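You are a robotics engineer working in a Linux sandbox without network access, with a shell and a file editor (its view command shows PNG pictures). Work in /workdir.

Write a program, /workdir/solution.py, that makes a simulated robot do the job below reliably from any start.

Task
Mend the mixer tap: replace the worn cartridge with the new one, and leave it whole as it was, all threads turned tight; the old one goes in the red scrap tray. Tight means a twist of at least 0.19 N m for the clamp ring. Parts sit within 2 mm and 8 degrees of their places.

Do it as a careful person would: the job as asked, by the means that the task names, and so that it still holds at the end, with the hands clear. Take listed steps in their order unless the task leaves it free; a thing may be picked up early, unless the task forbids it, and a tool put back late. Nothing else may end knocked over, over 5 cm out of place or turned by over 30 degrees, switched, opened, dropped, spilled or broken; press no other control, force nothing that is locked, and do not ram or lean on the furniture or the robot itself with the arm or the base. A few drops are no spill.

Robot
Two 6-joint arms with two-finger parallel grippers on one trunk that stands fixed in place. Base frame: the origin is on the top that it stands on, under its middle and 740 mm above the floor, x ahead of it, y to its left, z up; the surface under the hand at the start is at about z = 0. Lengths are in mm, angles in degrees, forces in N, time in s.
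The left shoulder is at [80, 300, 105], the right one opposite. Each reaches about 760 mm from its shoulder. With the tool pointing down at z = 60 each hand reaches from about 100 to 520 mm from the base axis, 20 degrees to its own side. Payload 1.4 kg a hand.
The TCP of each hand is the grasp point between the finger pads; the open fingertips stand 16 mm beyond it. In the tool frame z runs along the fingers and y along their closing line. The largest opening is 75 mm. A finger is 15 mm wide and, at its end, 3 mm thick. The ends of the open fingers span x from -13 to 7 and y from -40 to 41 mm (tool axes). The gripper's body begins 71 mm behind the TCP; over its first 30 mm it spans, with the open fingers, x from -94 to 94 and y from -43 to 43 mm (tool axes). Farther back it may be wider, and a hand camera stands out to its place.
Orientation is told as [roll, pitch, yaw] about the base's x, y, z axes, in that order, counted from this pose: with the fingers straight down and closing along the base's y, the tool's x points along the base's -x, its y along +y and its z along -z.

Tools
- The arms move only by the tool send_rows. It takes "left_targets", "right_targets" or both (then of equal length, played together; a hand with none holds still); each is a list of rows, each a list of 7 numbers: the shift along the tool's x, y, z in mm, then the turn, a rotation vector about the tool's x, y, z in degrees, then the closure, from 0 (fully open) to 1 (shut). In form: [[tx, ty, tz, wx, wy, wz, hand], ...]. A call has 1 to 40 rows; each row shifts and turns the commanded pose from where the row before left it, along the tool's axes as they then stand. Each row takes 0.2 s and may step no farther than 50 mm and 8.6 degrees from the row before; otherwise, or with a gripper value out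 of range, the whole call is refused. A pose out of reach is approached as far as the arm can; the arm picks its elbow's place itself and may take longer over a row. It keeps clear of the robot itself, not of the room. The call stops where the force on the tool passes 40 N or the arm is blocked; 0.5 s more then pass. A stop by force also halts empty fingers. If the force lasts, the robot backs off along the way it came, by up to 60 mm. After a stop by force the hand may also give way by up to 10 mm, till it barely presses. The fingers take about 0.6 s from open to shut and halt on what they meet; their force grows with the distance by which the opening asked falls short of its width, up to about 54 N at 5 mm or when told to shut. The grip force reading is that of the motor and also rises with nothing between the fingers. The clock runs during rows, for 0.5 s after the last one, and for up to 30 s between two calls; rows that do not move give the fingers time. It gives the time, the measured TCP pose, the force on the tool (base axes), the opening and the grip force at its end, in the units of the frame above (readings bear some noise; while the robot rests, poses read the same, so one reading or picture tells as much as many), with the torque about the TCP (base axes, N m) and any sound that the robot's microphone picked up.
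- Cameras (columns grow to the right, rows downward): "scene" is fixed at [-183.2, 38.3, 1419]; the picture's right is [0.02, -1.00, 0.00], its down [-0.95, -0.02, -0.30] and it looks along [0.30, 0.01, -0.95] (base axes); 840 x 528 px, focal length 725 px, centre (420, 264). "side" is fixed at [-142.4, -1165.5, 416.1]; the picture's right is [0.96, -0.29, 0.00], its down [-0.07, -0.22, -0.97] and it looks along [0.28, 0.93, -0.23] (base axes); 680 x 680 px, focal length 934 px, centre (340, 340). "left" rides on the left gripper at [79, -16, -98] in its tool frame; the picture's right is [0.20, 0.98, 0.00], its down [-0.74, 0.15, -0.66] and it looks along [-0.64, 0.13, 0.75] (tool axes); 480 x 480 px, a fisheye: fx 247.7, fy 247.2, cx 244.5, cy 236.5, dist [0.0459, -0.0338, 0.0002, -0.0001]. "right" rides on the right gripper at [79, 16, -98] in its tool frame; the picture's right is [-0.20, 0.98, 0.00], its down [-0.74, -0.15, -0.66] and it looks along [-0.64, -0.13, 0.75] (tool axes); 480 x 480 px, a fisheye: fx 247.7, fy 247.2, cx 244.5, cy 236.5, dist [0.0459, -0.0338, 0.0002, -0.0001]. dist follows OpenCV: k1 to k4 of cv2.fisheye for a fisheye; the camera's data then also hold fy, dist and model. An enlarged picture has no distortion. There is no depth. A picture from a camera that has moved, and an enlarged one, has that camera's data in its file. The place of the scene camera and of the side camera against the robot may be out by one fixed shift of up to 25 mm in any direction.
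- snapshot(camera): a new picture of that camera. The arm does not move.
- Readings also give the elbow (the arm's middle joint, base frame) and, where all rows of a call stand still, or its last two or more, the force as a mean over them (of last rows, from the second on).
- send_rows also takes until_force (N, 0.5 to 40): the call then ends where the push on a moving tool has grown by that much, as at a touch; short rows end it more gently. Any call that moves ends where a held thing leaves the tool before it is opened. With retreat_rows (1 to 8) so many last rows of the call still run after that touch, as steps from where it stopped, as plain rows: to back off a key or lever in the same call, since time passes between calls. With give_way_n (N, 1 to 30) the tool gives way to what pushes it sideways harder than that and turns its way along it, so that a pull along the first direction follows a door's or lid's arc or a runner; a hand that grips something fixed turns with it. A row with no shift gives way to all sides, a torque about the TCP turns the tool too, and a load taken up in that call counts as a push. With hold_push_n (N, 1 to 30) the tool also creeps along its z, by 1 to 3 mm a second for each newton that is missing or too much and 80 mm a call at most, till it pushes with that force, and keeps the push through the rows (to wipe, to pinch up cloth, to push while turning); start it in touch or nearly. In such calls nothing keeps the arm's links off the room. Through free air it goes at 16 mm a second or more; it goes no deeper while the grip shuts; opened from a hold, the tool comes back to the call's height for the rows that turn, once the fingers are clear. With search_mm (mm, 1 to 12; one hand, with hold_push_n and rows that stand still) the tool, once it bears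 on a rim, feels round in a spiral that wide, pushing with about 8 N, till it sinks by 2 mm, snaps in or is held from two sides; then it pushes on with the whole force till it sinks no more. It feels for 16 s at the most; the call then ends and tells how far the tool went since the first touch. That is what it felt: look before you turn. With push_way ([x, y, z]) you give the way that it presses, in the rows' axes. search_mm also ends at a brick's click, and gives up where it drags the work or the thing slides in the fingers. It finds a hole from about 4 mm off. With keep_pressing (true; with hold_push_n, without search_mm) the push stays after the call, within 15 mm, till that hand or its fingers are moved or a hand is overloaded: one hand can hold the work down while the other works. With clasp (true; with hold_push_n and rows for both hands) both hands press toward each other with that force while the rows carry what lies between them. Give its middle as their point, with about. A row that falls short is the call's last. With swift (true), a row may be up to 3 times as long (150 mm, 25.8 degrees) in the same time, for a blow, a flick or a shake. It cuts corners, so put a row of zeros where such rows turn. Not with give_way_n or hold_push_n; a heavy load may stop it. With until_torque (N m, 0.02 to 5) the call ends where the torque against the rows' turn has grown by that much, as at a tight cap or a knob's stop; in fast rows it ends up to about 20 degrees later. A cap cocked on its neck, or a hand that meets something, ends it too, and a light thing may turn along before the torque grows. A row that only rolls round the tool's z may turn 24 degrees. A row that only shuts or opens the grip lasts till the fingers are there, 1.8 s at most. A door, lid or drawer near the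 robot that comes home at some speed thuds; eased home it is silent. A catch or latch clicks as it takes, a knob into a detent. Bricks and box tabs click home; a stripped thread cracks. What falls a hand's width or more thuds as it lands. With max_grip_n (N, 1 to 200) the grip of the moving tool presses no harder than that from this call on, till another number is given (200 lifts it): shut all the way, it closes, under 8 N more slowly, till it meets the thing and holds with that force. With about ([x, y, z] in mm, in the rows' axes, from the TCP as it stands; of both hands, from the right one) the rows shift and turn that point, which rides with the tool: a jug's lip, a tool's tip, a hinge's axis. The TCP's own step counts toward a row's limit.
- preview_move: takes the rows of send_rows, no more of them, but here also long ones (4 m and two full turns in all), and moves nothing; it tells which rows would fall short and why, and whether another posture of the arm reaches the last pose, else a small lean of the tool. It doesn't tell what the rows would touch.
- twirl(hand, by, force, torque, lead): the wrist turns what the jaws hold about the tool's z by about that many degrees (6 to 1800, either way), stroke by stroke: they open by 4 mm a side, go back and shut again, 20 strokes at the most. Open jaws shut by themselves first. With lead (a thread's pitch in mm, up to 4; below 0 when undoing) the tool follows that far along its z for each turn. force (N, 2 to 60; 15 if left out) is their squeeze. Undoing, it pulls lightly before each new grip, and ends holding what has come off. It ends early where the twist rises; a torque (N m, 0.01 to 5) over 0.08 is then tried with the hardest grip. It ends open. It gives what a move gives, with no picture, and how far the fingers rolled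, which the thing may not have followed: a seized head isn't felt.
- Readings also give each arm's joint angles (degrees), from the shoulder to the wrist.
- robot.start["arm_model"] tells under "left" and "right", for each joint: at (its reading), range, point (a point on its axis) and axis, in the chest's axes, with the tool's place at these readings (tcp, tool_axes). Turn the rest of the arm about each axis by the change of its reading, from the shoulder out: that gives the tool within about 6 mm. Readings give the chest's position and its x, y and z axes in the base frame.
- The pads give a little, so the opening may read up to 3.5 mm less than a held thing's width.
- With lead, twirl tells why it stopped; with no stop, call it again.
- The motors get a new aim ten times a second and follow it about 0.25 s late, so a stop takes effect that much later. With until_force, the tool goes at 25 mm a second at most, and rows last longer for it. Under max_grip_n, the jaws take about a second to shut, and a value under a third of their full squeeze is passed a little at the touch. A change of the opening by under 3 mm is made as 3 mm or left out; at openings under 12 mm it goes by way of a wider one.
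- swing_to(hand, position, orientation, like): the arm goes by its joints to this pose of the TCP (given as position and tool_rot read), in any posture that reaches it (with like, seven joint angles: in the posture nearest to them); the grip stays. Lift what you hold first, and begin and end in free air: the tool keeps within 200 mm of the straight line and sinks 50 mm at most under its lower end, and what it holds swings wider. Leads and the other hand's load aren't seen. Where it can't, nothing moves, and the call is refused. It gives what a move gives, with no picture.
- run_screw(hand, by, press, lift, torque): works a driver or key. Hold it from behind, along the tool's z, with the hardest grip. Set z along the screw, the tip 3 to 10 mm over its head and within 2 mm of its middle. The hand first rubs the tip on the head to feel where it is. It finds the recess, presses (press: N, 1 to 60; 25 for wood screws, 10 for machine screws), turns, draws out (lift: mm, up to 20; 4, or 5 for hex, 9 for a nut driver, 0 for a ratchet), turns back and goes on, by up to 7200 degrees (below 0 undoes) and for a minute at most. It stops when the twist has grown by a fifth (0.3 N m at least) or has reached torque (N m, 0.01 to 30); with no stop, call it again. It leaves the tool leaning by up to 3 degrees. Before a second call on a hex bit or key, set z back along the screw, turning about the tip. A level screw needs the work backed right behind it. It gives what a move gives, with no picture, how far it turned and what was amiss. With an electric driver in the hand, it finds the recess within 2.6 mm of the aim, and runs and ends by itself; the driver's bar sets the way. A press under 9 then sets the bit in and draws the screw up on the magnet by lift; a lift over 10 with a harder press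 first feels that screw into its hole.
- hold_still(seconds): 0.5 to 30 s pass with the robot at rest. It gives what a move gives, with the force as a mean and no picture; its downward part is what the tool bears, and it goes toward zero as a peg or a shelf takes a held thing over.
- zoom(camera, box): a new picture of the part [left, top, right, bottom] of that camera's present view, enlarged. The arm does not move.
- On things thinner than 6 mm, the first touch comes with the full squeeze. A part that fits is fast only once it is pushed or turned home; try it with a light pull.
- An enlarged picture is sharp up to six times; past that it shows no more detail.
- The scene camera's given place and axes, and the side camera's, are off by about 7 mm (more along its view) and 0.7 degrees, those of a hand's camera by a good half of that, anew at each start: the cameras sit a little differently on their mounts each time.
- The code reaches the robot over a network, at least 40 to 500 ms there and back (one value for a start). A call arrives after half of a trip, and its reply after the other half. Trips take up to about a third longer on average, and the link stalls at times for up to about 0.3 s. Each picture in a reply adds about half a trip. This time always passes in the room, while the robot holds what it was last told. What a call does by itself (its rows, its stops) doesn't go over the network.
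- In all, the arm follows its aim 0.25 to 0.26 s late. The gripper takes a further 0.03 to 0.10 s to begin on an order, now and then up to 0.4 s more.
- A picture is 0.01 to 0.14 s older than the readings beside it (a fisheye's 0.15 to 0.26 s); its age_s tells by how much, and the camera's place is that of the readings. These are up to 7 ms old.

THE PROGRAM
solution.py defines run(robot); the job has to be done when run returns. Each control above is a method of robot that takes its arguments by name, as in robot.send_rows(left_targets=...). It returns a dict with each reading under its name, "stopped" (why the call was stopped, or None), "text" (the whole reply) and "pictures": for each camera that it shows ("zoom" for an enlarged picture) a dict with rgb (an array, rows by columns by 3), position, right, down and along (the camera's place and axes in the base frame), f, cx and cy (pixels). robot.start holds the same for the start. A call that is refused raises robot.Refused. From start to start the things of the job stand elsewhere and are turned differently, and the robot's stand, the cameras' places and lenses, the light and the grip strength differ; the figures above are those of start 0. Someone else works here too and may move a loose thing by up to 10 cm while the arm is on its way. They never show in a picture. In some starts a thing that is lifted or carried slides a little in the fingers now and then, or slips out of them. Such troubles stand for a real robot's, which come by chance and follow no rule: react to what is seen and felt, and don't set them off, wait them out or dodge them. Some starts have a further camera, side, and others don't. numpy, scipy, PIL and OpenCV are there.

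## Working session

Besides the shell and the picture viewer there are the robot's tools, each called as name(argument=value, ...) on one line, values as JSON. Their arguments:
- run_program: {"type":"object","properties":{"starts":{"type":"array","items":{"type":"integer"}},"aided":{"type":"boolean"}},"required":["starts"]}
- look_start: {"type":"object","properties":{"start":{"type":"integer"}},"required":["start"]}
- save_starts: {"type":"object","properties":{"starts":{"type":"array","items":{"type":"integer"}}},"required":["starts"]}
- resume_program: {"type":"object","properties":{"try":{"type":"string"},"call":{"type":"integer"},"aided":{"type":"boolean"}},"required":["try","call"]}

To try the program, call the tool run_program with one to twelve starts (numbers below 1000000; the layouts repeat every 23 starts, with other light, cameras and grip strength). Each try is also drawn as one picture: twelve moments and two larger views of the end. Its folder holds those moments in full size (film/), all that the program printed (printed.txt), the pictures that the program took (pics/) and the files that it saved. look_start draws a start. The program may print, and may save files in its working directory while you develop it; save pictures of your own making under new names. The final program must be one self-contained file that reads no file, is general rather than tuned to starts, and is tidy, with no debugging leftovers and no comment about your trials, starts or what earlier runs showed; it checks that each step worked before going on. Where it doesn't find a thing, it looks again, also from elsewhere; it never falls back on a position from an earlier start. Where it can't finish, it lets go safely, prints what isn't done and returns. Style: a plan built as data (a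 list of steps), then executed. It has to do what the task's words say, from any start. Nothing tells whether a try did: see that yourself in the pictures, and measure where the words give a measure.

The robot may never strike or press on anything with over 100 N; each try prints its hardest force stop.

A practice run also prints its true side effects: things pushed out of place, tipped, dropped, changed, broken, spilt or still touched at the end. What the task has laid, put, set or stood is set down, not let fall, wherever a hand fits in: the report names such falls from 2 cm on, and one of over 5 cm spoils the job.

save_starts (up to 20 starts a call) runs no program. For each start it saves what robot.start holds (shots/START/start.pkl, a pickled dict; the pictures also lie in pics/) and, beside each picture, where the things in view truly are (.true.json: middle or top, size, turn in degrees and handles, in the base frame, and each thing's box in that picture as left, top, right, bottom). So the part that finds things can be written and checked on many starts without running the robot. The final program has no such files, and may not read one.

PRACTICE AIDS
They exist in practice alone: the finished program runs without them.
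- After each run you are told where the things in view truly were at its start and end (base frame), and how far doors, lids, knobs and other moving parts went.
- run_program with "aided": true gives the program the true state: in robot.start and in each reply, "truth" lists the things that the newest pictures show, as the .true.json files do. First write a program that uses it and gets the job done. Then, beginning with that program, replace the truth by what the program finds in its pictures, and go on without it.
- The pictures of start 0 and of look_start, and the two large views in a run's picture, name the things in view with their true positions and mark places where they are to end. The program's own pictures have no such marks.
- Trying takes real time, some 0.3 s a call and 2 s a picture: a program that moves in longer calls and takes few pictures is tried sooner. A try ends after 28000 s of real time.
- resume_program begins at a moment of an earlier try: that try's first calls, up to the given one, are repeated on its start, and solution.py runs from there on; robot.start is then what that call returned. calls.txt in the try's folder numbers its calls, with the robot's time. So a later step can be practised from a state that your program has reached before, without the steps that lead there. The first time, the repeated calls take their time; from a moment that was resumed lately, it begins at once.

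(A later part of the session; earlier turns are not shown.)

```bash
cd /workdir && cat src/60_job.py
```

```text
# ---------------------------------------------------------------- handling the parts

THREAD_PITCH = 1.5
RING_LOOSE = 96.0   # height of the clamp ring's foot when it rests on the thread
FIRM, AT_STOP = 0.35, 0.6   # N m at the wrist, which include the wrist's own friction
PUSHES = (14, 24, 33)


class Handler(Planner):
    def see(self, part):
        """Look at a part before taking it; tells whether it is about as it was thought to be."""
        before = self.world(part)
        if part.place == "tap":
            self.see_on_tap(part)
        else:
            self.see_on_table(part)
        return (np.abs(before.twist_to(self.world(part))) < 10).all()

    def over(self, part, hand):
        """A pose of the hand raised until the fingertips are clear of a part."""
        balls = balls_at(self.world(part), part.balls())
        top = self.tap.p[2] + self.tap_top() if part.place == "tap" else (balls[:, 2] + balls[:, 3]).max() - 4
        return hand.shifted(Z * (top + 28 - hand(PINCH)[2]))

    def pick(self, part, for_tap):
        """Take a part from the tap or the table."""
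        arm, on_tap = self.arm, part.place == "tap"
        for _ in range(3):
            self.grip = grip = self.choose_grip(part, for_tap)
            arm.grip(grip.opening)
            self.travel(self.over(part, grip.on(self.world(part))))
            if self.see(part):
                break
        self.go(self.over(part, grip.on(self.world(part))).shifted(-Z * 4), shake=True)
        self.go(grip.on(self.world(part)).shifted(Z * 3), until_force=12)
        need(self.see(part), f"the {part.name} has shifted")
        self.settle(grip.on(self.world(part)))
        arm.grip(0)
        show(arm, "gripped")  # DEV
        if not self.grips():
            self.lose(part, f"the fingers missed the {part.name}")
        part.place, part.pose = "hand", grip.squared(arm.tool.inv * self.world(part))
        if on_tap:
            self.pull(part)
        else:
            self.go(arm.goal.shifted(Z * 28), pace=4)
        show(arm, "lifted")  # DEV

    def steer(self, part, upright_as, rise, pace):
        """Aim the held part up or down, righting it and giving way sideways, since the arm leans under load."""
        arm, pose, felt = self.arm, self.world(part), self.arm.reading("wrist_force")[:2]
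        twist = np.r_[0.25 * (felt - felt.clip(-3, 3)), rise, 0.6 * pose.twist_to(upright_as)[3:]]
        goal = pose.nudged(twist) * pose.inv * arm.goal
        self.go(arm.lifted(goal, goal.p[2]) if rise > 0 else goal, pace=pace)
        rel = self.tap.inv * self.world(part); show(arm, "steer %s %s lag %.0f" % (rel.p, self.world(part).twist_to(upright_as)[3:], arm.goal.p[2] - arm.tool.p[2]))  # DEV
        need(self.grips(), f"the {part.name} has left the fingers")

    def pull(self, part):
        """Draw the held part straight up until it is clear of the tap."""
        arm, start, slack = self.arm, self.world(part), self.arm.goal
        for _ in range(16):
            lag, clear = arm.goal.p[2] - arm.tool.p[2], self.tap.inv(self.world(part).p)[2] - part.entry
            if clear > 6 and lag < 12:
                return
            if (clear > 14 and lag > 25) or arm.reading("wrist_force")[2] < -PUSHES[-1]:
                break
            if lag > 12:
                stopped = arm.strain(8)
                show(arm, "steer strain %s %s lag %.0f" % ((self.tap.inv * self.world(part)).p, self.world(part).twist_to(start)[3:], arm.goal.p[2] - arm.tool.p[2]))  # DEV
                need(not stopped, stopped)
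            else:
                self.steer(part, start, 8, pace=4)
        self.go(slack, pace=4)
        raise Trouble(f"the {part.name} does not come off")

    def hold(self, part, for_tap=False):
        """Have a part in the hand; for the tap, by way of standing it up or of a handier spot if need be."""
        for count in range(12):
            self.tries = max(self.tries, count - 2)
            self.locate(part)
            if part.place != "hand":
                self.pick(part, for_tap)
            if self.see_in_hand(part) and (not for_tap or self.suits_tap(part)):
                return
            self.lay_aside(part)
        raise Trouble(f"no grip on the {part.name} will do")

    def suits_tap(self, part):
        return not self.grip.attitudes and self.tap_placing(part, part.pose.inv)[0] > UNFIT

    def release(self):
        self.arm.grip(self.grip.opening)
        if not self.arm.aim_known:
            self.arm.reset_aim()

    def set_down(self, part, spot):
        """Lower the held part onto a spot under it until it touches, let go, and see where it has come to rest."""
        arm, seen = self.arm, self.see_in_hand(part)
        self.go((spot * part.pose.inv).shifted(Z * (9 if seen else 20)), shake=True)
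        for force in (5, 10):
            arm.line((spot * part.pose.inv).shifted(-Z * 14), pace=2.5, until_force=force)
            above = self.world(part).p[2] - spot.p[2]
            show(arm, "down %.1f" % above)  # DEV
            if above < 4.5:
                break
        if seen and above > 8:
            self.blocked.append(post(*spot.p[:2], 15, spot.p[2] + above))
        need((abs(above) < 8 or not seen) and self.grips(), f"the {part.name} did not come down on its spot")
        stands = seen and not self.grip.attitudes
        self.put(part, "table" if stands else "lost", self.world(part))
        self.release()
        if stands:
            self.go(self.over(part, arm.goal))
            self.see_on_table(part)
        else:
            self.go(arm.goal.shifted(-arm.goal.R[:, 2] * 30))
            self.go(arm.lifted(arm.goal, arm.goal.p[2] + 25))
            self.locate(part)

    def lay_aside(self, part):
        """Set the held part down on a free spot."""
        spot = self.free_spot(part)
        self.travel((spot * part.pose.inv).shifted(Z * 20))
        self.set_down(part, spot)

    def see_over_tap(self, part, focus):
        need(self.see_in_hand(part, self.see_tap(focus=focus, radius=48)), f"the {part.name} does not show in the hand")

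    def align(self, part, height, spin):
        """Bring the held part over the tap, with its foot at a height."""
        for _ in range(5):
            self.see_over_tap(part, height + 5)
            goal = self.tap * raised(height, spin)
            miss = self.world(part).twist_to(goal)
            say("align", height, miss)  # DEV
            if np.linalg.norm(miss[:2]) < 0.9 and abs(miss[2]) < 3 and np.linalg.norm(miss[3:]) < 1.2:
                return
            self.settle(goal * part.pose.inv)
        need(np.linalg.norm(miss[:2]) < 2.5, f"the {part.name} does not line up with the tap")

    def press(self, part, force, spin):
        """Push the held part down until the wrist feels a force or the part snaps in."""
        for _ in range(30):
            missing = force - self.arm.reading("wrist_force")[2]
            if missing < 0 or self.arm.snapped:
                return
            self.steer(part, self.tap * raised(0, spin), -np.clip(missing / 2, 3, 6), pace=2)
        raise Trouble(f"the {part.name} meets no resistance")

    def push_home(self, part, home, forces, spin):
        """Push the held part onto the tap, by harder and harder forces until it is home, and let go."""
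        tap, self.arm.snapped = self.tap, False
        for force in forces:
            self.press(part, force, spin)
            self.see_over_tap(part, home + 20)
            reached = self.tap.inv * self.world(part)
            say("pressed", force, reached.p, reached.lean)  # DEV
            if self.arm.snapped if part.snaps else reached.p[2] < home + 0.7:
                break
        self.body.pose = tap  # the loaded arm bends, which made the tap seem lower
        self.go(tap * reached * part.pose.inv, pace=4)
        self.put(part, "tap", tap * reached)
        self.release()

    # ---- the thread

    def on_ring(self, ring, offset, tilt):
        return pinching(self.tap(Z * (ring.pose.p[2] + ring.pinch)), attitude(self.arm.azimuth(self.tap.p) + offset, tilt))

    def ring_tilt(self, ring):
        """The least tilt of the hand with which the wrist has room for whole strokes."""
        def margin(tilt):
            return min(self.arm.margin(self.on_ring(ring, offset, tilt).shifted(Z * 18)) for offset in range(-80, 81, 20))

        return max(range(0, 21, 4), key=lambda tilt: min(margin(tilt), 2))

    def over_ring(self):
        return pinching(self.tap(Z * 168), attitude(self.arm.azimuth(self.tap.p), 20))

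    def roll(self, by, rise=0.0, **options):
        """Turn the hand about the tap's axis, counterclockwise from above."""
        axis, n = upright(self.tap(Z * 105)), int(1 + abs(by) / 8)
        start = axis.inv * self.arm.goal
        return self.arm.follow([axis * raised(rise * min(1, 3 * k / n), by * k / n) * start for k in range(1, n + 1)], **options)

    def rolled(self):
        return wrap(bearing(self.arm.goal.R[:, 1]) - 90 - self.arm.azimuth(self.tap.p))

    def roll_to(self, offset):
        stopped = self.roll(offset - self.rolled())
        need(not stopped, stopped)

    def take_ring(self, ring, offset, tilt):
        """Shut the fingers on the ring, with the hand turned by offset from facing outward."""
        arm, self.grip = self.arm, Grip(Pose(), ring.width)
        self.release()
        if np.linalg.norm(arm.tool(PINCH) - self.on_ring(ring, 0, tilt)(PINCH)) > 15:
            self.travel(self.over_ring())
            self.see_on_tap(ring)
            self.go(self.over_ring(), shake=True)
            self.go(self.on_ring(ring, 0, tilt), until_force=12)
        self.roll_to(offset)
        self.see_on_tap(ring)
        self.settle(self.on_ring(ring, offset, tilt))
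        arm.grip(0)
        show(arm, "on ring tilt %d" % tilt)  # DEV
        need(self.grips(), "the fingers missed the clamp ring")

    def leave_ring(self, ring):
        self.release()
        self.roll_to(0)
        self.see_on_tap(ring)
        self.go(self.over_ring())


# ---------------------------------------------------------------- the job

class Job(Handler):
    def find_tap(self):
        self.locate(self.body)
        self.arm = min(self.arms.values(), key=lambda arm: np.linalg.norm(self.tap.p - arm.joints.foot))

    def spot_tap(self, camera, sway=0.0):
        """The tap's pose as a camera whose own place is not yet known well shows it."""
        pose = self.hunt(camera, self.body, self.tap.p, 70, [raised(0, self.tap.yaw)], sway)[1]
        if not pose:
            self.lose(self.body, "the tap is not where it was")
        return pose

    def calibrate(self):
        """Learn where the camera sits on the hand, and the joints' offsets from several views of the tap."""
        arm = self.arm
        arm.grip(FULL_OPENING)
        self.travel(Pose(self.tap(Z * 215), attitude(arm.azimuth(self.tap.p), 25)))
        view = arm.zoom(arm.tool.p, 62)
        fit = fit_pose([view], fingers(arm.width), arm.tool, doubt(arm.tool, 4.5, sway=0.35, pivot=view.eye), tries=6)
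        log_fit("fingers", [view], fit, arm.tool, fit.pose)  # DEV
        need(fit.share > 0.7, "the fingers do not show clearly")
        arm.mount = arm.mount * arm.tool.inv * fit.pose
        self.body.pose = self.spot_tap(arm, sway=3)
        sightings, guess = [], upright((*self.tap.p[:2], BOARD_TOP + 120), self.tap.yaw)
        for tilt, roll in ((25, 0), (17, 55), (17, -55), (35, 0)):
            if sightings:
                self.travel(Pose(self.tap(Z * 195), attitude(arm.azimuth(self.tap.p), tilt) @ turn(Z * roll)))
            self.see_tap(focus=110, radius=55, shift=4, sway=2 / (1 + len(sightings)))
            sightings.append((arm.angles, arm.tool.inv * self.tap * raised(120)))
            middle, misfit = arm.learn(sightings, guess)
            self.body.pose = middle * raised(-120)
            say("offsets", arm.offsets, arm.drift, self.tap.p, misfit)  # DEV
        need(misfit < 6, "the views of the tap do not agree")

    def survey(self):
        """Match the overhead camera to the arm by the tap, and find the other things."""
        self.stow()
        self.overhead.shift += self.tap.p - self.spot_tap(self.overhead).p
        picture = self.overhead.snapshot()
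        for thing in (self.board, self.tray, self.parts["new"]):
            self.locate(thing)
        self.before = picture

    def take_off(self, part):
        self.locate(part)
        if part.place != "table":
            self.hold(part)
            self.lay_aside(part)

    def unscrew(self, ring):
        """Turn the ring stroke by stroke, pulling lightly, until it lifts off its thread."""
        self.locate(ring)
        if ring.place != "tap":
            return
        arm, tilt = self.arm, self.ring_tilt(ring)
        for _ in range(18):
            self.take_ring(ring, -82, tilt)
            level = arm.tool.p[2]
            stopped = self.roll(164, rise=10)
            show(arm, "undone z %.2f rise %.1f" % (ring.pose.p[2], arm.tool.p[2] - level))  # DEV
            need(not stopped, stopped)
            free = arm.tool.p[2] - level > 5 and ring.pose.p[2] > RING_LOOSE - 1.5
            self.go(arm.goal.shifted(-Z * (13 if free else 9)), pace=3)
            ring.pose = raised(min(RING_LOOSE, ring.pose.p[2] + THREAD_PITCH / 2))
            if free:
                return self.leave_ring(ring)
        raise Trouble("the clamp ring does not come off its thread")

    def in_tray(self, part):
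        middle = self.tray.pose.inv(self.world(part)(Z * part.height / 2))
        return part.place == "table" and (np.abs(middle) < (46, 36, part.height / 2 + 12)).all()

    def scrap(self, part):
        for thing in (self.tray, part):
            self.locate(thing)
        if not self.in_tray(part):
            self.hold(part)
            self.travel((self.tray_spot(part) * part.pose.inv).shifted(Z * 55))
            self.see_on_table(self.tray)
            spot = self.tray_spot(part)
            self.travel((spot * part.pose.inv).shifted(Z * 45))
            self.set_down(part, spot)
            need(self.in_tray(part), f"the {part.name} is not in the tray")

    def install(self, part):
        """Set a part on the tap and push it home; the clamp ring only as far as its thread."""
        arm, loose = self.arm, part is self.parts["ring"]
        home = RING_LOOSE if loose else part.seat
        self.hold(part, for_tap=True)
        seat = self.tap_placing(part, part.pose.inv)[1]
        spin = (self.tap.inv * seat).yaw
        self.travel((seat * part.pose.inv).shifted(Z * (part.entry + 12 - part.seat)))
        if part.mouth < part.entry:
            self.align(part, part.entry + 10, spin)
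        self.align(part, part.mouth + 6, spin)
        self.push_home(part, home, (7,) if loose else PUSHES, spin)
        self.see_on_tap(part)
        say("seated", part.pose.p, part.pose.lean, part.pose.yaw)  # DEV
        self.go(self.over(part, arm.goal))
        need(part.pose.p[2] < home + 1.8 and part.pose.lean < 4, f"the {part.name} does not sit in its place")
        need(arm.snapped or not part.snaps, f"the {part.name} has not snapped home")

    def tighten(self, ring):
        """Screw the ring down until it meets its stop, or stays firm while the fingers slip."""
        self.locate(ring)
        if ring.place != "tap":
            self.install(ring)
        arm, tilt = self.arm, self.ring_tilt(ring)
        for _ in range(18):
            self.take_ring(ring, 82, tilt)
            stopped = self.roll(-150, rise=-6, until_torque=0.2)
            show(arm, "done up z %.2f yaw %.0f" % (ring.pose.p[2], bearing(arm.tool.R[:, 1])))  # DEV
            ring.pose = raised(max(ring.seat, ring.pose.p[2] - THREAD_PITCH * 0.4))
            twists = []
            while stopped and len(twists) < 18 and max(twists, default=0) < AT_STOP and self.rolled() > -85:
                self.roll(-3)
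                twists.append(arm.reading("wrist_torque")[2])
                show(arm, "twist yaw %.1f" % bearing(arm.tool.R[:, 1]))  # DEV
            if max(twists, default=0) > AT_STOP or sum(twist > FIRM for twist in twists) > 10:
                self.roll(4)
                self.leave_ring(ring)
                need(ring.pose.p[2] < ring.seat + 1, "the clamp ring has jammed on its thread")
                for part in self.at("tap"):
                    part.pose = raised(part.seat)
                return
        raise Trouble("the clamp ring does not come tight")

    # ---- when a step fails

    def recover(self):
        """Get the hand clear, leaving behind a part that sticks in the tap."""
        arm = self.arm
        if arm.closure == 1 and self.grips():
            arm.reset_aim()
        for part in self.at("hand"):
            pose = self.world(part)
            if not self.grips():
                self.put(part, "lost", pose)
            elif (np.abs(self.tap.inv(pose.p) - Z * part.seat) < (8, 8, part.mouth - part.seat + 2)).all():
                self.put(part, "tap", pose)
        if not self.at("hand"):
            self.release()
        if arm.tool.p[2] < 190:
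            arm.line(arm.lifted(arm.goal, min(190, arm.tool.p[2] + 70)), pace=6)
        self.locate(self.body)

    def attempt(self, step, *parts):
        """Try a step until it has worked; gives the last trouble if it has not."""
        trouble = None
        for count in range(7):
            self.tries = count
            try:
                if trouble:
                    self.recover()
                step(self, *parts)
                return None
            except (Trouble, self.robot.Refused) as error:
                trouble = str(error)
                dev_trouble(self, trouble)  # DEV
        return trouble

    def let_go(self):
        """Put down what the hand holds, where it is if it cannot be laid aside, and move the hand clear."""
        self.attempt(Job.recover)
        for part in self.at("hand"):
            if self.attempt(Job.lay_aside, part) and part.place == "hand":
                self.arm.line(self.arm.goal.shifted(-Z * self.arm.tool.p[2]), pace=4, until_force=6)
                self.put(part, "table", self.world(part))
                self.attempt(Job.recover)
        self.attempt(Job.stow)


PLAN = [
    ("find the tap", Job.find_tap),
    ("calibrate the arm at the tap", Job.calibrate),
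    ("find the board, the tray and the new cartridge", Job.survey),
    ("take the lever off", Job.take_off, "lever"),
    ("take the dome cover off", Job.take_off, "dome"),
    ("unscrew the clamp ring", Job.unscrew, "ring"),
    ("take the clamp ring off", Job.take_off, "ring"),
    ("put the worn cartridge in the scrap tray", Job.scrap, "worn"),
    ("put the new cartridge in", Job.install, "new"),
    ("set the clamp ring on", Job.install, "ring"),
    ("tighten the clamp ring", Job.tighten, "ring"),
    ("put the dome cover on", Job.install, "dome"),
    ("put the lever on", Job.install, "lever"),
    ("move the hand clear", Job.stow),
]


def run(robot):
    job = Job(robot)
    job, first = dev_start(robot)  # DEV
    for number, (what, step, *names) in enumerate(PLAN):
        if number < first: continue  # DEV
        dev_step(job, number, what)  # DEV
        trouble = job.attempt(step, *(job.parts[name] for name in names))
        if trouble:
            job.let_go()
            print(f"Could not {what}: {trouble}.")
            print("Not done: " + "; ".join(entry[0] for entry in PLAN[number:]) + ".")
            return
    dev_step(job, 99, "done")  # DEV
    print("The tap is mended and the worn cartridge is in the scrap tray.")
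```

```bash
cd /workdir && cat src/50_bench.py src/58_grips.py
```

```text
# ---------------------------------------------------------------- what is where

UNFIT = -99.0   # the ease of a pose that will not do
HANDY = 290.0   # the distance from its foot at which an arm works best
GAPE = 22.0     # by how much the fingers open beyond a part's width, where there is room


class Trouble(Exception):
    """A step has not worked."""


def need(condition, trouble):
    if not condition:
        raise Trouble(trouble)


def balls_at(pose, balls):
    return np.c_[pose(balls[:, :3]), balls[:, 3]]


def block(pose, x, y, radius, top, length=0.0, width=0.0):
    """An upright obstacle at a point of a pose: all within a radius of a rectangle with these half sides, up to a top."""
    return (*pose((x, y, 0))[:2], *heading(pose.yaw)[:2], length, width, radius, pose.p[2] + top)


def post(x, y, radius, top):
    return block(Pose(), x, y, radius, top)


def room(balls, blocks):
    """The gap between each ball (x, y, z, radius) and each block."""
    def beyond(a, b):
        return np.hypot(a.clip(0), b.clip(0)) + np.maximum(a, b).clip(max=0)

    x, y, cos, sin, length, width, radius, top = blocks.T
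    dx, dy = balls[:, :1] - x, balls[:, 1:2] - y
    beside = beyond(np.abs(cos * dx + sin * dy) - length, np.abs(cos * dy - sin * dx) - width) - radius
    return beyond(beside, balls[:, 2:3] - top) - balls[:, 3:]


def lowest(pose, balls):
    return (pose(balls[:, :3])[:, 2] - balls[:, 3]).min()


@dataclass
class Grip:
    """The hand's pose in a part's frame and the width held; for a fallen part, the attitudes in which it may be set down."""
    hand: Pose
    width: float
    gape: float = GAPE
    attitudes: tuple = ()

    @property
    def opening(self):
        return min(self.width + self.gape, FULL_OPENING)

    def on(self, pose):
        """The hand's pose on a part, with its closing line made level."""
        hand = pose * self.hand
        return pinching(hand(PINCH), swivel(hand.R[:, 1], hand.R[:, 1] * (1, 1, 0)) @ hand.R)

    def squared(self, pose):
        """Where a part at a pose in the hand's frame ends when the fingers shut on it."""
        point, R = self.hand(PINCH), swivel(pose.R @ self.hand.R[:, 1], Y) @ pose.R
        return Pose(pose(point) * (1, 0, 1) - R @ point, R)

    def rests_of(self, part):
        return [part.resting(R) for R in self.attitudes] or [Pose()]


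class Bench:
    """The arms and the things of the job, as last seen."""

    def __init__(self, robot):
        self.robot = robot
        self.arms = {side: Arm(robot, side) for side in ("left", "right")}
        self.arm = self.arms["right"]
        self.overhead = Overhead(robot)
        self.parts = tap_parts()
        self.body = Thing("tap", BODY, 90, 150, all_round(Pose()))
        self.tray = Thing("scrap tray", TRAY, 65, 28, all_round(Pose(), span=180), tint=(RED, True))
        self.board = Thing("board", BOARD, 310, BOARD_TOP, all_round(Pose(), step=2, span=180))
        self.grip = Grip(Pose(), 0.0)   # the grip taken last
        self.blocked = []               # blocks where the hand has met something unknown
        self.tries = 0                  # how often the present step has been tried in vain
        self.before = None              # the overhead picture from before the tap was taken apart

    @property
    def tap(self):
        return self.body.pose

    def at(self, *places):
        return [part for part in self.parts.values() if part.place in places]

    def frame_of(self, place):
        return {"tap": self.tap, "hand": self.arm.tool}.get(place, Pose())

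    def world(self, thing):
        return self.frame_of(thing.place) * thing.pose

    def put(self, thing, place, pose):
        thing.place, thing.pose = place, self.frame_of(place).inv * pose

    def lose(self, thing, trouble):
        self.put(thing, "lost", self.world(thing))
        raise Trouble(trouble)

    def tap_shapes(self, apart=None):
        return BODY + [Placed(part.shapes, part.pose) for part in self.at("tap") if part is not apart]

    def shapes_of(self, thing):
        return self.tap_shapes() if thing is self.body else thing.shapes

    def tap_top(self):
        return max([100.0] + [part.pose.p[2] + part.height for part in self.at("tap")])

    def floor(self, point, thing):
        """The height of what a thing rests on at a point."""
        if thing is self.body or thing is self.board:
            return BOARD_TOP if thing is self.body else 0.0
        for under, half, top in ((self.tray, (55, 45), TRAY_FLOOR), (self.body, (62, 75), PLATE_TOP), (self.board, (150, 280), BOARD_TOP)):
            if under is not thing and under.place == "table" and (np.abs(under.pose.inv(point)[:2]) < half).all():
                return under.pose.p[2] + top
        return 0.0

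    def blocks(self, apart=None, over=BOARD_TOP):
        """Blocks that cover what stands higher than a level, apart from one thing."""
        blocks = [post(0, 0, 60, 900), post(*self.arm.joints.foot[:2], 45, 200), *self.blocked]
        for other in self.arms.values():
            if other is not self.arm:
                foot = other.joints.foot
                blocks += [post(*(foot + (other.tool.p - foot) * k)[:2], 90, 400) for k in (0, 0.4, 0.8, 1.1)]
        blade = [(35, 0, 14, 156, 25)] if self.parts["lever"].place == "tap" else []
        covers = {
            self.body: [(0, 0, 27, self.tap_top()), (65, 0, 13, 79, 42), (0, 0, 5, PLATE_TOP, 58, 71), *blade],
            self.board: [(0, 0, 0, BOARD_TOP, 150, 280), (95, 170, 10, 24), (-95, -170, 10, 24)],
            self.tray: [(54, 0, 2, 28, 0, 44), (-54, 0, 2, 28, 0, 44), (0, 44, 2, 28, 54), (0, -44, 2, 28, 54)]}
        for part in self.at("table"):
            if part.pose.lean < 10:
                covers[part] = [(0, 0, part.radius, part.height), (part.blade / 2, 0, 9, part.height + 5, part.blade / 2)]
            elif part is not apart:
                blocks += [post(x, y, r, z + r) for x, y, z, r in balls_at(part.pose, part.balls())]
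        for thing, cover in covers.items():
            if thing.place == "table" and thing is not apart:
                blocks += [block(thing.pose, *piece) for piece in cover]
        return np.array([b for b in blocks if b[-1] > over + 4])

    def load(self):
        """Balls that cover the hand and what it holds, in the hand's frame."""
        return np.concatenate([self.arm.balls(self.arm.width)] + [balls_at(part.pose, part.balls()) for part in self.at("hand")])

    def grips(self):
        return abs(self.arm.width - self.grip.width + 1) < 3.5

    def ease(self, poses, balls, blocks, floor):
        """How well the arm can take up these poses: far from joint ends and things, and not much turned."""
        spare = min(room(balls_at(pose, balls), blocks).min() for pose in poses)
        if spare < 0 or lowest(poses[0], balls) < floor:
            return UNFIT
        spare = min(spare + 3, *map(self.arm.margin, poses), 14)
        turned = abs(wrap(bearing(poses[0].R[:, 1]) - 90 - self.arm.azimuth(poses[0].p)))
        return spare - turned / 30 if spare > 1 else UNFIT

    # ---- moving about

    def travel(self, goal):
        """Go to a pose, as low as the things in between allow."""
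        arm, load = self.arm, self.load()
        blocks = np.r_[self.blocks(), [post(0, 0, 2000, BOARD_TOP)]]
        need(arm.margin(goal) > 0, OUT_OF_REACH)

        def path_at(level):
            up, down = ([arm.lifted(pose, z) for z in np.arange(level, pose.p[2], -60)] for pose in (arm.goal, goal))
            return arm.swing([arm.angles_for(pose) for pose in (*up[::-1], *down, goal)], 14 if self.at("hand") else 22)

        def spare(path):
            fine = [a + (b - a) * k / 2 for a, b in zip(path, path[1:]) for k in (1, 2)]
            return min((room(balls_at(arm.pose_at(q), load), blocks) - wanted).min() for q in fine)

        for _ in range(3):
            if not arm.aim_known:
                arm.reset_aim()
            wanted = np.minimum(*(room(balls_at(pose, load), blocks) - 3 for pose in (arm.goal, goal))).clip(max=18)
            rated = []
            for level in range(0, 280, 30):
                path = path_at(level)
                rated.append((spare(path), path))
                if rated[-1][0] >= 0:
                    break
            path = max(rated, key=lambda pair: pair[0])[1]
            say("travel", goal.p, len(path), "level", level, "spare %.0f" % max(r[0] for r in rated))  # DEV
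            stopped = arm.play(path, shake=True)
            if stopped != OUT_OF_REACH:
                break
        need(not stopped, stopped)

    def go(self, goal, **options):
        stopped = self.arm.line(goal, **options)
        need(not stopped, stopped)

    def settle(self, goal):
        """Go exactly to a pose near by."""
        for _ in range(3):
            self.go(goal, shake=True)
            miss = self.arm.tool.twist_to(goal)
            say("settle", miss, self.arm.sag)  # DEV
            if np.linalg.norm(miss / (0.8, 0.8, 2.0, 0.7, 0.7, 1.2)) < 1.2:
                return
        need(np.linalg.norm(miss[:3]) < 6, "something holds the hand back")

    def stow(self, azimuth=85):
        """Raise the arm and turn it outward, out of the overhead camera's way."""
        arm = self.arm
        azimuth *= np.sign(arm.joints.foot[1])
        if abs(arm.azimuth(arm.tool.p) - azimuth) > 5:
            for way in (arm.azimuth(arm.tool.p), azimuth):
                self.travel(Pose(arm.joints.foot + heading(way) * 300 + Z * 310, attitude(way, 50)))


# ---------------------------------------------------------------- choosing grips and spots

PULL = 70.0      # how far the soft arm may have to aim upward to draw a part off the tap
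CROSSWISE = 75   # turned so far from facing outward, the hand can tilt fully both ways to stand a part up


def rightings(pose, line):
    """(merit, attitude) in which to set down a fallen part, held across a line, so that it ends nearer to upright."""
    if pose.lean > 135:
        return [(40 - short, turn(way * line * (90 - short)) @ pose.R) for way in (1, -1) for short in (0, 5, 10)]
    axis = unit(np.cross(pose.R[:, 2], Z))
    return [(40 - short / 2, turn(axis * (pose.lean - short)) @ pose.R) for short in range(0, 25, 6) if short < pose.lean / 2]


def awkwardness(part, rest, hand, turned):
    """By how many degrees the next grip misses its best turn, if a part is set down in a rest by a hand turned so far."""
    own = bearing(hand.R[:, 1])
    if rest.lean < 45:
        return abs(wrap(turned + (rest.yaw - 90 - own if part.blade else 0)))
    lines = [line for clasp in part.clasps if clasp.rights for line in clasp.lines(rest)]
    line = max(lines, key=lambda line: line @ hand.R[:, 1], default=hand.R[:, 1])
    return abs(abs(wrap(turned + bearing(line) - own, 180)) - CROSSWISE)


class Planner(Lookout):
    def best_first(self, rated):
        """Entries (merit, ...) by merit, stirred the more the oftener the step has failed, so that a new try differs."""
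        stir = np.random.default_rng(self.tries).uniform(0, np.clip(6 * self.tries - 6, 0, 24), len(rated))
        return [rated[k] for k in np.argsort(-stir - [entry[0] for entry in rated], kind="stable")]

    def placings(self, pose, spins, hand, rise, balls, blocks, floor):
        """The like placings of a part as (ease, pose); hand is the hand's pose in its frame."""
        natural = self.arm.azimuth(pose.p) - bearing((pose * hand).R[:, 1]) + 90
        poses = [pose * raised(0, spin) for spin in spins if abs(wrap(spin - natural)) < 112]
        return [(self.ease([p * hand, (p * hand).shifted(Z * rise)], balls, blocks, floor), p) for p in poses] or [(UNFIT, pose)]

    def tap_placing(self, part, hand):
        balls, rise = self.arm.balls(part.width + GAPE), max(45, part.entry + 16 - part.seat)
        return best_of(self.placings(self.tap * raised(part.seat), part.spins, hand, rise, balls, self.blocks(self.body), 0))

    def upright_grip(self, part, for_tap):
        """The grip on a standing part that is easiest here and, if asked, at the tap."""
        pose, on_tap, rated = self.world(part), part.place == "tap", []
        floor = part.underside(pose)
        balls, blocks = self.arm.balls(part.width + GAPE), self.blocks(self.body if on_tap else part, floor)
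        rise = PULL if on_tap else 35
        for facing in part.facings:
            for tilt in (20, 28, 36, 10, 0):
                hand = pinching(Z * part.pinch, attitude(facing, tilt))
                limit = self.tap_placing(part, hand)[0] if for_tap else np.inf
                rated += [(min(ease, limit) - abs(tilt - 20) / 6, placing, hand)
                          for ease, placing in self.placings(pose, part.spins, hand, rise, balls, blocks, floor)
                          if min(ease, limit) > UNFIT]
        for ease, placing, hand in self.best_first(rated)[:12]:
            if self.arm.reaches((placing * hand).shifted(Z * rise), (placing * hand).shifted(-Z * 4)):
                say("grip", part.name, "ease %.1f" % ease, "tilt %.0f" % (180 - hand.lean), "off %.0f" % wrap(bearing((placing * hand).R[:, 1]) - 90 - self.arm.azimuth(pose.p)))  # DEV
                self.put(part, part.place, placing)
                return Grip(hand, part.width)
        return None

    def clasp_hands(self, part, clasp, line, floor):
        """(ease, gape, pose) with which the hand can close on a part across a line."""
        blocks, gapes = self.blocks(part, floor), {g: self.arm.balls(min(clasp.width + g, FULL_OPENING)) for g in (GAPE, 10)}
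        for tilt in range(-42, 55, 6):
            hand = pinching(part.pose(clasp.point), attitude(bearing(line) - 90, tilt))
            for gape, balls in gapes.items():
                ease = self.ease([hand, hand.shifted(Z * 50)], balls, blocks, floor)
                if ease > UNFIT:
                    yield ease - abs(tilt - 10) / 12 - (GAPE - gape) / 3 + 3 * clasp.rights, gape, hand
                    break

    def clasping_grip(self, part, to_right):
        """A grip on a part that lies anyhow; if asked and where possible, one by which it can be turned toward upright."""
        pose, floor, rated = part.pose, part.underside(part.pose), []
        for clasp in part.clasps:
            balls = self.arm.balls(clasp.width + GAPE)
            for line in clasp.lines(pose):
                level = unit(line * (1, 1, 0))
                squared = Pose(pose(clasp.point), swivel(line, level) @ pose.R) * Pose(-clasp.point)
                ends = [(0, squared.R)] + (rightings(squared, level) if to_right and clasp.rights else [])
                rests = [(merit, part.resting(R)) for merit, R in ends]
                for ease, gape, hand in self.clasp_hands(part, clasp, line, floor):
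                    held = squared.inv * hand
                    rated += [(ease + merit, rest, Grip(held, clasp.width, gape, (rest.R, squared.R)))
                              for merit, rest in rests if lowest(rest * held, balls) > 0]
        for merit, rest, grip in self.best_first(rated)[:150]:
            hand = grip.on(pose)
            if len(self.handy_turns(rest * grip.hand)) > 1 and self.arm.reaches(hand.shifted(Z * 50), hand):
                say("clasp", part.name, "merit %.1f" % merit, "w %d+%d" % (grip.width, grip.gape), "lean %.0f -> %.0f" % (pose.lean, rest.lean), "hand %.0f -> %.0f" % (180 - hand.lean, 180 - (rest * grip.hand).lean), "of", len(rated))  # DEV
                return grip
        return None

    def choose_grip(self, part, for_tap):
        grip = None
        if part.place == "tap" or part.pose.lean < part.stands:
            grip = (for_tap and self.upright_grip(part, True)) or self.upright_grip(part, False)
        if not grip and part.place == "table":
            grip = self.clasping_grip(part, for_tap)
        if not grip:
            self.lose(part, f"the {part.name} is out of reach")
        return grip

    def facing(self, point, hand, turned):
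        """The frame at a point in which the hand faces away from its arm, turned by an angle."""
        return upright(point, self.arm.azimuth(point) + turned + 90 - bearing(hand.R[:, 1]))

    def handy_turns(self, hand):
        """The turns from facing outward at which the arm can hold the hand in this way over the board."""
        point = self.arm.joints.foot + heading(self.arm.azimuth(self.tap.p)) * HANDY + Z * BOARD_TOP
        return [turned for turned in range(-180, 180, 15) if self.arm.margin(self.facing(point, hand, turned) * hand) > 8]

    def spots(self, part, rest):
        """(merit, pose) on the board, well back from the table's far edge, where the held part has room in a rest."""
        foot, blocks, hand, rated = self.arm.joints.foot, self.blocks(), rest * part.pose.inv, []
        next_hand = [(*unit(rest.R[:, 2] * (1, 1, 0) + Z) * out, radius) for out, radius in ((90, 40), (170, 60))]
        balls = np.r_[balls_at(hand, self.load()), next_hand]
        turns = sorted((awkwardness(part, rest, hand, turned), turned) for turned in self.handy_turns(hand) or [0])[:5]
        for point in self.board.pose([(x, y, BOARD_TOP) for x in range(-105, 106, 15) for y in range(-225, 226, 15)]):
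            if self.floor(point, part) < self.board.pose.p[2] + BOARD_TOP + 1:
                effort = np.linalg.norm(point - self.tap.p) + abs(np.linalg.norm(point - foot) - HANDY) + point[0]
                for awkward, turned in turns:
                    spot = self.facing(point, hand, turned)
                    spare = room(balls_at(spot, balls), blocks).min()
                    if spare > 8:
                        rated.append((min(spare, 38) - effort / 12 - awkward / 3, spot * rest))
        return rated

    def free_spot(self, part):
        for rest in self.grip.rests_of(part):
            for _, spot in self.best_first(self.spots(part, rest)):
                hand = spot * part.pose.inv
                poses = [hand.shifted(by) for by in (-Z * 14, Z * 50, hand.R[:, 2] * -30)]
                if all(self.arm.margin(pose) > 4 for pose in poses) and self.arm.reaches(poses[0]):
                    return spot
        raise Trouble("the board has no free spot")

    def tray_spot(self, part):
        rest, blocks = self.grip.rests_of(part)[-1], self.blocks()
        balls = np.r_[self.arm.balls(self.grip.opening), balls_at(part.pose, part.balls() * (1, 1, 1, 0.7))]
        spots = {x: self.tray.pose * upright((x, 0, TRAY_FLOOR)) for x in (0, -22, 22)}
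        return best_of([(ease - abs(x), spot) for x in spots
                        for ease, spot in self.placings(spots[x], ANY_WAY, rest * part.pose.inv, 55, balls, blocks, 0)])[1] * rest
```

```bash
cd /workdir && cat src/55_look.py
```

```text
# ---------------------------------------------------------------- finding things

SEEN = 0.55     # share of a model's edges that must show where it is expected
FOUND = 0.62    # where it is searched for
SURE = 0.77     # where a part that may lie anyhow is to be believed on one look
CLEAR = 0.82    # where no other way of lying need be tried
TILES = [np.array([x, y, 0.0]) for x in (170, 410) for y in range(-600, 601, 240)]


def best_of(finds):
    return max(finds, key=lambda find: find[0], default=(0.0, None))


def alike(part, a, b):
    return np.abs(balls_at(a, part.balls()) - balls_at(b, part.balls())).max() < 8 and a.R[:, 2] @ b.R[:, 2] > 0.9


def has_its_tint(view, pose, thing):
    if thing.tint is None:
        return True
    channel, wanted = thing.tint
    spread = np.random.default_rng(0).uniform(-0.7, 0.7, (400, 3)) * (thing.radius, thing.radius, thing.height / 2)
    rgb = view.colours(view.pixel(pose(spread + Z * thing.height / 2)))
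    rival = np.maximum(rgb[:, 2 - channel], rgb[:, 1] * (channel == RED))
    return (np.mean(rgb[:, channel] > 1.5 * rival + 10) > 0.1) == wanted


def slot_turn(view, pose):
    """By how much the slot in a cartridge's red foot is turned from the x of its pose: 0 or 90."""
    face = 90 * round(bearing(pose.inv(view.eye)) / 90)

    def red(angles):
        rgb = view.colours(view.pixel(pose([heading(face + a) * 14.3 + Z * z for a in angles for z in (1.6, 2.4, 3.2)])))
        return float(np.mean(rgb[:, 0] - rgb[:, 1]))

    beside = max(red((-30, -26, -22)), red((22, 26, 30)))
    say("slot", face, red((-5, 0, 5)), beside)  # DEV
    return (face if red((-5, 0, 5)) < 0.6 * beside else face + 90) % 180


class Lookout(Bench):
    def screens(self, apart=None):
        """What the hand puts between its camera and the table."""
        return [self.arm.fingers()] + [Placed(part.shapes, self.world(part)) for part in self.at("hand") if part is not apart]

    def tap_screen(self, apart=None):
        known = self.body.place == "table" and apart is not self.body
        return [Placed([*self.tap_shapes(apart), SPOUT_TIP], self.tap)] if known else []

    # ---- searching

    def hunt(self, camera, thing, centre, reach, rests, sway=0.0):
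        """Search a square of the table for a thing in one of its rests; gives the best (share, pose), or (0, None)."""
        shapes, by_hand = self.shapes_of(thing), camera is self.arm
        size = max(thing.radius, thing.height / 2, getattr(thing, "blade", 0) * 0.7)
        view = camera.snapshot() if by_hand and reach + size > 100 else camera.zoom(centre, reach + size)
        screens = self.tap_screen(thing) + (self.screens() if by_hand else [])
        cell = min(0.08, 9 / thing.radius) * max(1, len(rests) / 1000)   # as an angle from the camera
        count = int(np.ceil(reach / np.linalg.norm(centre - view.eye) / cell))
        steps = ((np.arange(count) + 0.5) * 2 / count - 1) * reach
        cells = [np.array([centre[0] + x, centre[1] + y, 0]) for x in steps for y in steps]
        cells = [c + Z * self.floor(c, thing) for c in cells if -50 < c[0] < 620 and abs(c[1]) < 800]
        slack = np.clip(0.05 * size, 1.2, 4.5)
        fallen = by_hand and isinstance(thing, Part)
        tried, finds = [], []
        for merit, pose in sweep(view, shapes, [rest.shifted(c) for c in cells for rest in rests], reach / count, slack, screens):
            if merit < 0.4 or len(tried) > (7 if fallen else 3) or (finds and not fallen):
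                break
            middle = pose(Z * thing.height / 2)
            again = any((np.abs(pose.twist_to(p)) < (*[3 * slack + 6] * 3, 20, 20, 20)).all() for p in tried)
            if again or self.taken(thing, pose) or not view.shows(view.pixel(middle)):
                continue
            tried.append(pose)
            close = view if by_hand and (size > 50 or reach < 60) else camera.zoom(middle, 1.5 * size)
            ray = unit(middle - close.eye)
            cov = doubt(pose, 1.5 * slack, 6 if fallen else (0.7, 0.7, 4), 15 * (shapes is CARTRIDGE), sway, close.eye)
            cov[:3, :3] += np.outer(ray, ray) * (8 if fallen else 15) ** 2
            fit = fit_pose([close], shapes, pose, cov, screens, tries=3)
            if thing is self.body:
                about = fit.pose * raised(0, 180)
                fit = max(fit, refine_pose([close], shapes, about, about, cov, screens), key=lambda f: f.share + f.shares[SPOUT])
            log_fit("hunt %s merit %.2f lean %.0f" % (thing.name, merit, pose.lean), [close], fit, pose, fit.pose)  # DEV
            if fit.share > FOUND and has_its_tint(close, fit.pose, thing):
                finds.append((fit.share, fit.pose if by_hand else self.grounded(thing, fit.pose, ray)))
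        return best_of(finds)

    def taken(self, thing, pose):
        """Whether a part at a pose would be where another part is known to be."""
        for other in self.at("table") if isinstance(thing, Part) else ():
            a, b = balls_at(pose, thing.balls())[:, None], balls_at(other.pose, other.balls())
            if other is not thing and (np.linalg.norm(a[..., :3] - b[:, :3], axis=-1) < a[..., 3] + b[:, 3] - 16).any():
                return True
        return False

    def grounded(self, thing, pose, ray):
        """A pose seen from afar, slid along the line of sight until it rests on what lies under it."""
        rest = max(thing.rests, key=lambda r: np.trace(r.R.T @ pose.R))
        drop = self.floor(pose(Z * thing.height / 2), thing) + rest.p[2] - pose.p[2]
        return Pose(pose.p + ray * drop / ray[2], turn(Z * rotvec(pose.R @ rest.R.T)[2]) @ rest.R)

    def changes(self, near):
        """Points of the table where something has come that is not known to be there, the likeliest first."""
        self.stow()
        view, slop = self.overhead.snapshot(), np.ones((5, 5), np.uint8)
        before = self.before.smooth * np.median(view.smooth + 1) / np.median(self.before.smooth + 1)
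        change = np.maximum(view.smooth - cv2.dilate(before, slop), cv2.erode(before, slop) - view.smooth).max(axis=2).clip(0, 30)
        known = [balls_at(part.pose, part.balls()) for part in self.at("table")]
        for ball in np.concatenate([[(*self.tap(Z * z), 24) for z in (100, 135)], *known]):
            cv2.circle(change, view.pixel(ball[:3]).astype(int).tolist(), int(ball[3] * view.scale(ball[:3])) + 3, 0, -1)
        change = cv2.GaussianBlur(change, (0, 0), 4)
        rows, columns = np.nonzero((change == cv2.dilate(change, np.ones((21, 21), np.uint8))) & (change > 1.5))
        points = view.on_level(np.c_[columns, rows], BOARD_TOP + 20)
        merit = change[rows, columns] / (150 + np.linalg.norm((points - near)[:, :2], axis=1))
        cv2.imwrite("change%03d.jpg" % NFIT[0], np.hstack([view.rgb[..., ::-1], np.dstack([(change * 8).astype(np.uint8)] * 3)])); say("changes", [(points[k][:2].round().tolist(), round(float(change[rows[k], columns[k]]), 1)) for k in np.argsort(-merit)[:8]])  # DEV
        return points[np.argsort(-merit)[:8]]

    def look_at(self, point, anew=False):
        """Bring the hand's camera near a point, from a side where the tap does not hide it; anew: from another side."""
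        arm, blocks = self.arm, self.blocks()
        way, out = arm.azimuth(point), np.linalg.norm((point - arm.joints.foot)[:2])
        under = arm.joints.foot + heading(way) * np.clip(out, 235, 450)
        poses = [arm.lifted(Pose(under - heading(way + side) * 35, attitude(way + side, 0)), height)
                 for height in (120, 210) for side in (0, 50, -50, 95, -95)]

        def merit(pose):
            hidden = self.tap_screen()[0].hides(point[None], (pose * arm.camera).p, 10)[0]
            stale = anew and pose.R[:, 1] @ arm.tool.R[:, 1] > 0.8
            return min(room(balls_at(pose, self.load()), blocks).min(), 15) - 12 * (hidden + 0.9 * stale) - 99 * (arm.margin(pose) < 1)

        self.travel(max(poses, key=merit))

    def lookouts(self, thing):
        """Searches (camera, centre, reach, rests) for a thing; moves the arm so that each can be made."""
        arm = self.arm
        start = thing.pose.p if thing.pose else self.tap.p if self.tap else np.mean(TILES, axis=0)
        tiles = sorted((t for t in TILES if np.linalg.norm(t - arm.joints.foot) < 620), key=lambda t: np.linalg.norm(t - start))
        rests = thing.rests
        if isinstance(thing, Part) and self.before:
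            rests = thing.lyings()
            arm.grip(FULL_OPENING)
            if np.linalg.norm((start - self.tap.p)[:2]) < 45:
                self.travel(pinching(self.tap(Z * 195), attitude(arm.azimuth(self.tap.p), 25)))
                self.see_tap(focus=50, radius=70)
                levels = np.arange(thing.seat, thing.entry + 4, 4) - PLATE_TOP
                yield arm, self.tap(Z * 130), 4, [rest.shifted(Z * z) for rest in thing.rests for z in levels]
            for points in (lambda: [np.r_[start[:2], BOARD_TOP + 20]], lambda: self.changes(start)):
                for point in points():
                    self.look_at(point)
                    yield arm, point, 40, rests
        else:
            wide = thing is self.body or thing is self.tray
            squares = [(start, 450)] if wide else [(start, 130)] + [(tile, 125) for tile in tiles if isinstance(thing, Part)]
            yield self.overhead, *squares[0], rests
            for azimuth in (85, 40):
                self.stow(azimuth)
                for square in squares:
                    yield self.overhead, *square, rests
        for tile in [np.r_[start[:2], 0], *tiles]:
            way = arm.azimuth(tile)
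            out = np.clip(np.linalg.norm((tile - arm.joints.foot)[:2]) - 70, 230, 400)
            self.travel(arm.lifted(Pose(arm.joints.foot + heading(way) * out, attitude(way, 10)), 220))
            yield arm, tile, 125, rests

    def hunt_part(self, part, centre, reach, rests):
        """Search with the hand's camera for a part that lies flat or, in a small square, leans anyhow."""
        find = self.hunt(self.arm, part, centre, reach, rests)
        if find[0] < CLEAR and reach < 60:
            find = best_of([find, self.hunt(self.arm, part, centre, reach, part.leanings())])
        return find

    def locate(self, thing):
        """Search for a thing whose place is not known; a doubtful part is looked at again from another side."""
        if thing.place != "lost":
            return
        finds, pose = [], None
        for camera, centre, reach, rests in self.lookouts(thing):
            if camera is self.overhead or not isinstance(thing, Part):
                pose = self.hunt(camera, thing, centre, reach, rests)[1]
            else:
                share, pose = self.hunt_part(thing, centre, reach, rests)
                if pose and share < SURE:
                    middle = pose(Z * thing.height / 2)
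                    self.look_at(middle, anew=True)
                    second = self.hunt_part(thing, middle, min(reach, 20), rests)
                    finds += [(share, pose), second]
                    pose = second[1] if second[0] > SURE or (second[1] and alike(thing, pose, second[1])) else None
            if pose:
                break
        pose = pose or best_of(finds)[1]
        need(pose, f"the {thing.name} is nowhere to be seen")
        self.put(thing, "tap" if isinstance(thing, Part) and pose.p[2] > self.tap.p[2] + 70 else "table", pose)
        say("located", thing.name, thing.place, self.world(thing)(Z * thing.height / 2), "yaw %.0f lean %.0f" % (thing.pose.yaw, thing.pose.lean))  # DEV

    # ---- looking closely

    def sight(self, shapes, expected, cov, screens, focus, radius):
        """Find shapes in a wide picture, then exactly in an enlarged one; looks again if they hardly show."""
        for doubt_factor in (1, 4):
            wide = self.arm.snapshot()
            rough = fit_pose([wide], shapes, expected, cov * doubt_factor, screens)
            views = [wide, self.arm.zoom(rough.pose(Z * focus), radius)]
            fit = fit_pose(views, shapes, expected, cov * doubt_factor, screens, near=rough)
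            if fit.share > 0.66:
                break
        return views, fit

    def see_tap(self, apart=None, focus=None, radius=45, shift=3.0, sway=0.3):
        """Look at the tap, leaving one of its parts out of the fit; gives the pictures."""
        screens = self.screens() + ([Placed(apart.shapes, self.world(apart))] if apart else [])
        cov = doubt(self.tap, shift, spin=shift, sway=sway, pivot=self.arm.tool.p)
        views, fit = self.sight(self.tap_shapes(apart), self.tap, cov, screens, focus or self.tap_top() - 25, radius)
        log_fit("tap", views, fit, self.tap * raised(110), fit.pose * raised(110))  # DEV
        if fit.share < SEEN:
            self.lose(self.body, "the tap is not where it was")
        self.body.pose = fit.pose
        return views

    def see_on_tap(self, part):
        views = self.see_tap(part, focus=part.pose.p[2] + part.height / 2)
        pose = self.world(part)
        cov = doubt(pose, (0.7, 0.7, 3), 1.5, spin=3)
        fit = fit_pose(views, part.shapes, pose, cov, self.screens() + self.tap_screen(part))
        log_fit(part.name + " on tap", views, fit, pose, fit.pose)  # DEV
        if fit.share < SEEN:
            self.lose(part, f"the {part.name} does not show on the tap")
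        self.put(part, "tap", fit.pose)

    def see_on_table(self, thing):
        pose, screens = thing.pose, self.screens() + self.tap_screen()
        cov = doubt(pose, (5, 5, 3), (0.5, 0.5, 4) if pose.lean < 2 else (2, 2, 4))
        radius = max(42, 1.2 * thing.radius, 55 * (thing.shapes is LEVER))
        views, fit = self.sight(thing.shapes, pose, cov, screens, thing.height / 2, radius)
        keyed = thing.shapes is CARTRIDGE and pose.lean < thing.stands
        if keyed:
            turned = [fit.pose * raised(0, spin) for spin in range(-36, 46, 12)]
            fit = max((refine_pose(views, CARTRIDGE, p, p, doubt(p, 1, 0.5, spin=8), screens) for p in turned),
                      key=lambda f: f.share + f.shares[1] / 2)
        log_fit(thing.name + " on table", views, fit, pose, fit.pose)  # DEV
        if fit.share < SEEN:
            self.lose(thing, f"the {thing.name} is not where it was")
        thing.pose = fit.pose * raised(0, slot_turn(views[1], fit.pose) if keyed else 0)

    def see_in_hand(self, part, views=None):
        """Look how the held part sits between the fingers; tells whether it showed."""
        views = views or [self.arm.zoom(self.world(part)((part.blade / 4, 0, part.height / 2)), 48)]
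        if not self.grips():
            self.lose(part, f"the {part.name} is not between the fingers")
        pivot = Pose(self.arm.tool(PINCH), self.world(part).R)
        held = pivot.inv * self.world(part)
        for size in (1, 2.5):
            spin = 2.5 * size * (part.blade > 0 and self.grip.width == part.width)
            cov = doubt(pivot, (2.5 * size, 0.7, 2.5 * size), (0.7, 4 * size, 0.7), spin, axes=self.arm.tool.R)
            fit = fit_pose(views, [Placed(part.shapes, held)], pivot, cov, self.screens(part), tries=3)
            if fit.share > 0.7:
                break
        log_fit(part.name + " in hand", views, fit, pivot, fit.pose)  # DEV
        if fit.share > SEEN:
            self.put(part, "hand", fit.pose * held)
        return fit.share > SEEN
```

```bash
cd /workdir && grep -n "TROUBLE" runs/032_start4/log.txt | head -5 | cut -c1-700; grep -n -B12 "TROUBLE 6_0" runs/032_start4/log.txt | cut -c1-400 | head -40; sed -n 205,215p runs/032_start4/calls.txt | cut -c1-600
```

```text
176:TROUBLE 6_0 it found no way there; nothing moved call 207
178:TROUBLE 6_1 it found no way there; nothing moved call 207
180:TROUBLE 6_2 it found no way there; nothing moved call 207
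182:TROUBLE 6_3 it found no way there; nothing moved call 207
184:TROUBLE 6_4 it found no way there; nothing moved call 207
164-gripped | t 450.6 [ 316.4 -103.6  125.5] F [-0.7  0.4 -0.9] T [-0.12, -0.03, -0.02] w 42.6 54.0 
165-steer [  0.8   0.9 100.5] [ 0.2 -0.2 -0. ] lag 4 | t 452.1 [ 315.3 -104.2  129.8] F [-0.5 -0.8 -3.4] T [0.01, -0.04, 0.0] w 42.6 54.2 
166-steer [  1.1   0.4 109.5] [ 0.1 -0.2 -0.1] lag 3 | t 453.6 [ 315.  -103.7  138.8] F [-0.7 -0.6 -3. ] T [0.03, -0.04, -0.01] w 42.6 54.1 
167-steer [  1.8   0.4 115.6] [ 0.3 -0.2 -0.2] lag 5 | t 455.2 [ 314.4 -103.6  144.9] F [-1.   0.1 -2.2] T [-0.01, -0.04, 0.0] w 42.6 54.0 
168-steer [  1.3   0.4 124.4] [-0.1 -0.1 -0.1] lag 4 | t 456.7 [ 314.8 -103.8  153.6] F [-0.6 -0.5 -2.5] T [-0.03, -0.06, 0.01] w 42.6 53.5 
169-steer [  0.7   0.2 135.4] [-0.3  0.2 -0.1] lag 1 | t 458.5 [ 315.3 -103.8  164.6] F [-1.3 -1.1 -2.1] T [-0.01, 0.0, -0.02] w 42.6 54.1 
170-steer [  0.4  -0.3 143. ] [-0.4  0.3 -0.1] lag 1 | t 460.2 [ 315.6 -103.3  172.2] F [-1.6 -1.8 -2.3] T [0.0, -0.03, 0.01] w 42.6 54.4 
171-steer [  1.6   0.3 151.3] [-0.1  0.   0.2] lag 1 | t 461.9 [ 314.6 -103.7  180.5] F [-1.6 -0.3 -2.4] T [-0.01, -0.05, 0.01] w 42.6 53.9 
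172-lifted | t 461.9 [ 314.6 -103.7  180.5] F [-1.6 -0.3 -2.4] T [-0.01, -0.05, 0.01] w 42.6 53.9 
173-      TRUE 205 clamp ring [ 320. -100.  172.  -75.    0.]
174-  #59 clamp ring in hand 0.81 n 311 moved [ 0.2 -0.2 -0.  -0.1 -0.1 -0. ]
175-travel [ 241.5 -220.9   49.3] 20 level 150 spare 2
176:TROUBLE 6_0 it found no way there; nothing moved call 207
205 462.3 s zoom
206 463.3 s preview_move
207 468.7 s send_rows
208 475.0 s preview_move
209 475.4 s preview_move
210 479.6 s send_rows
```

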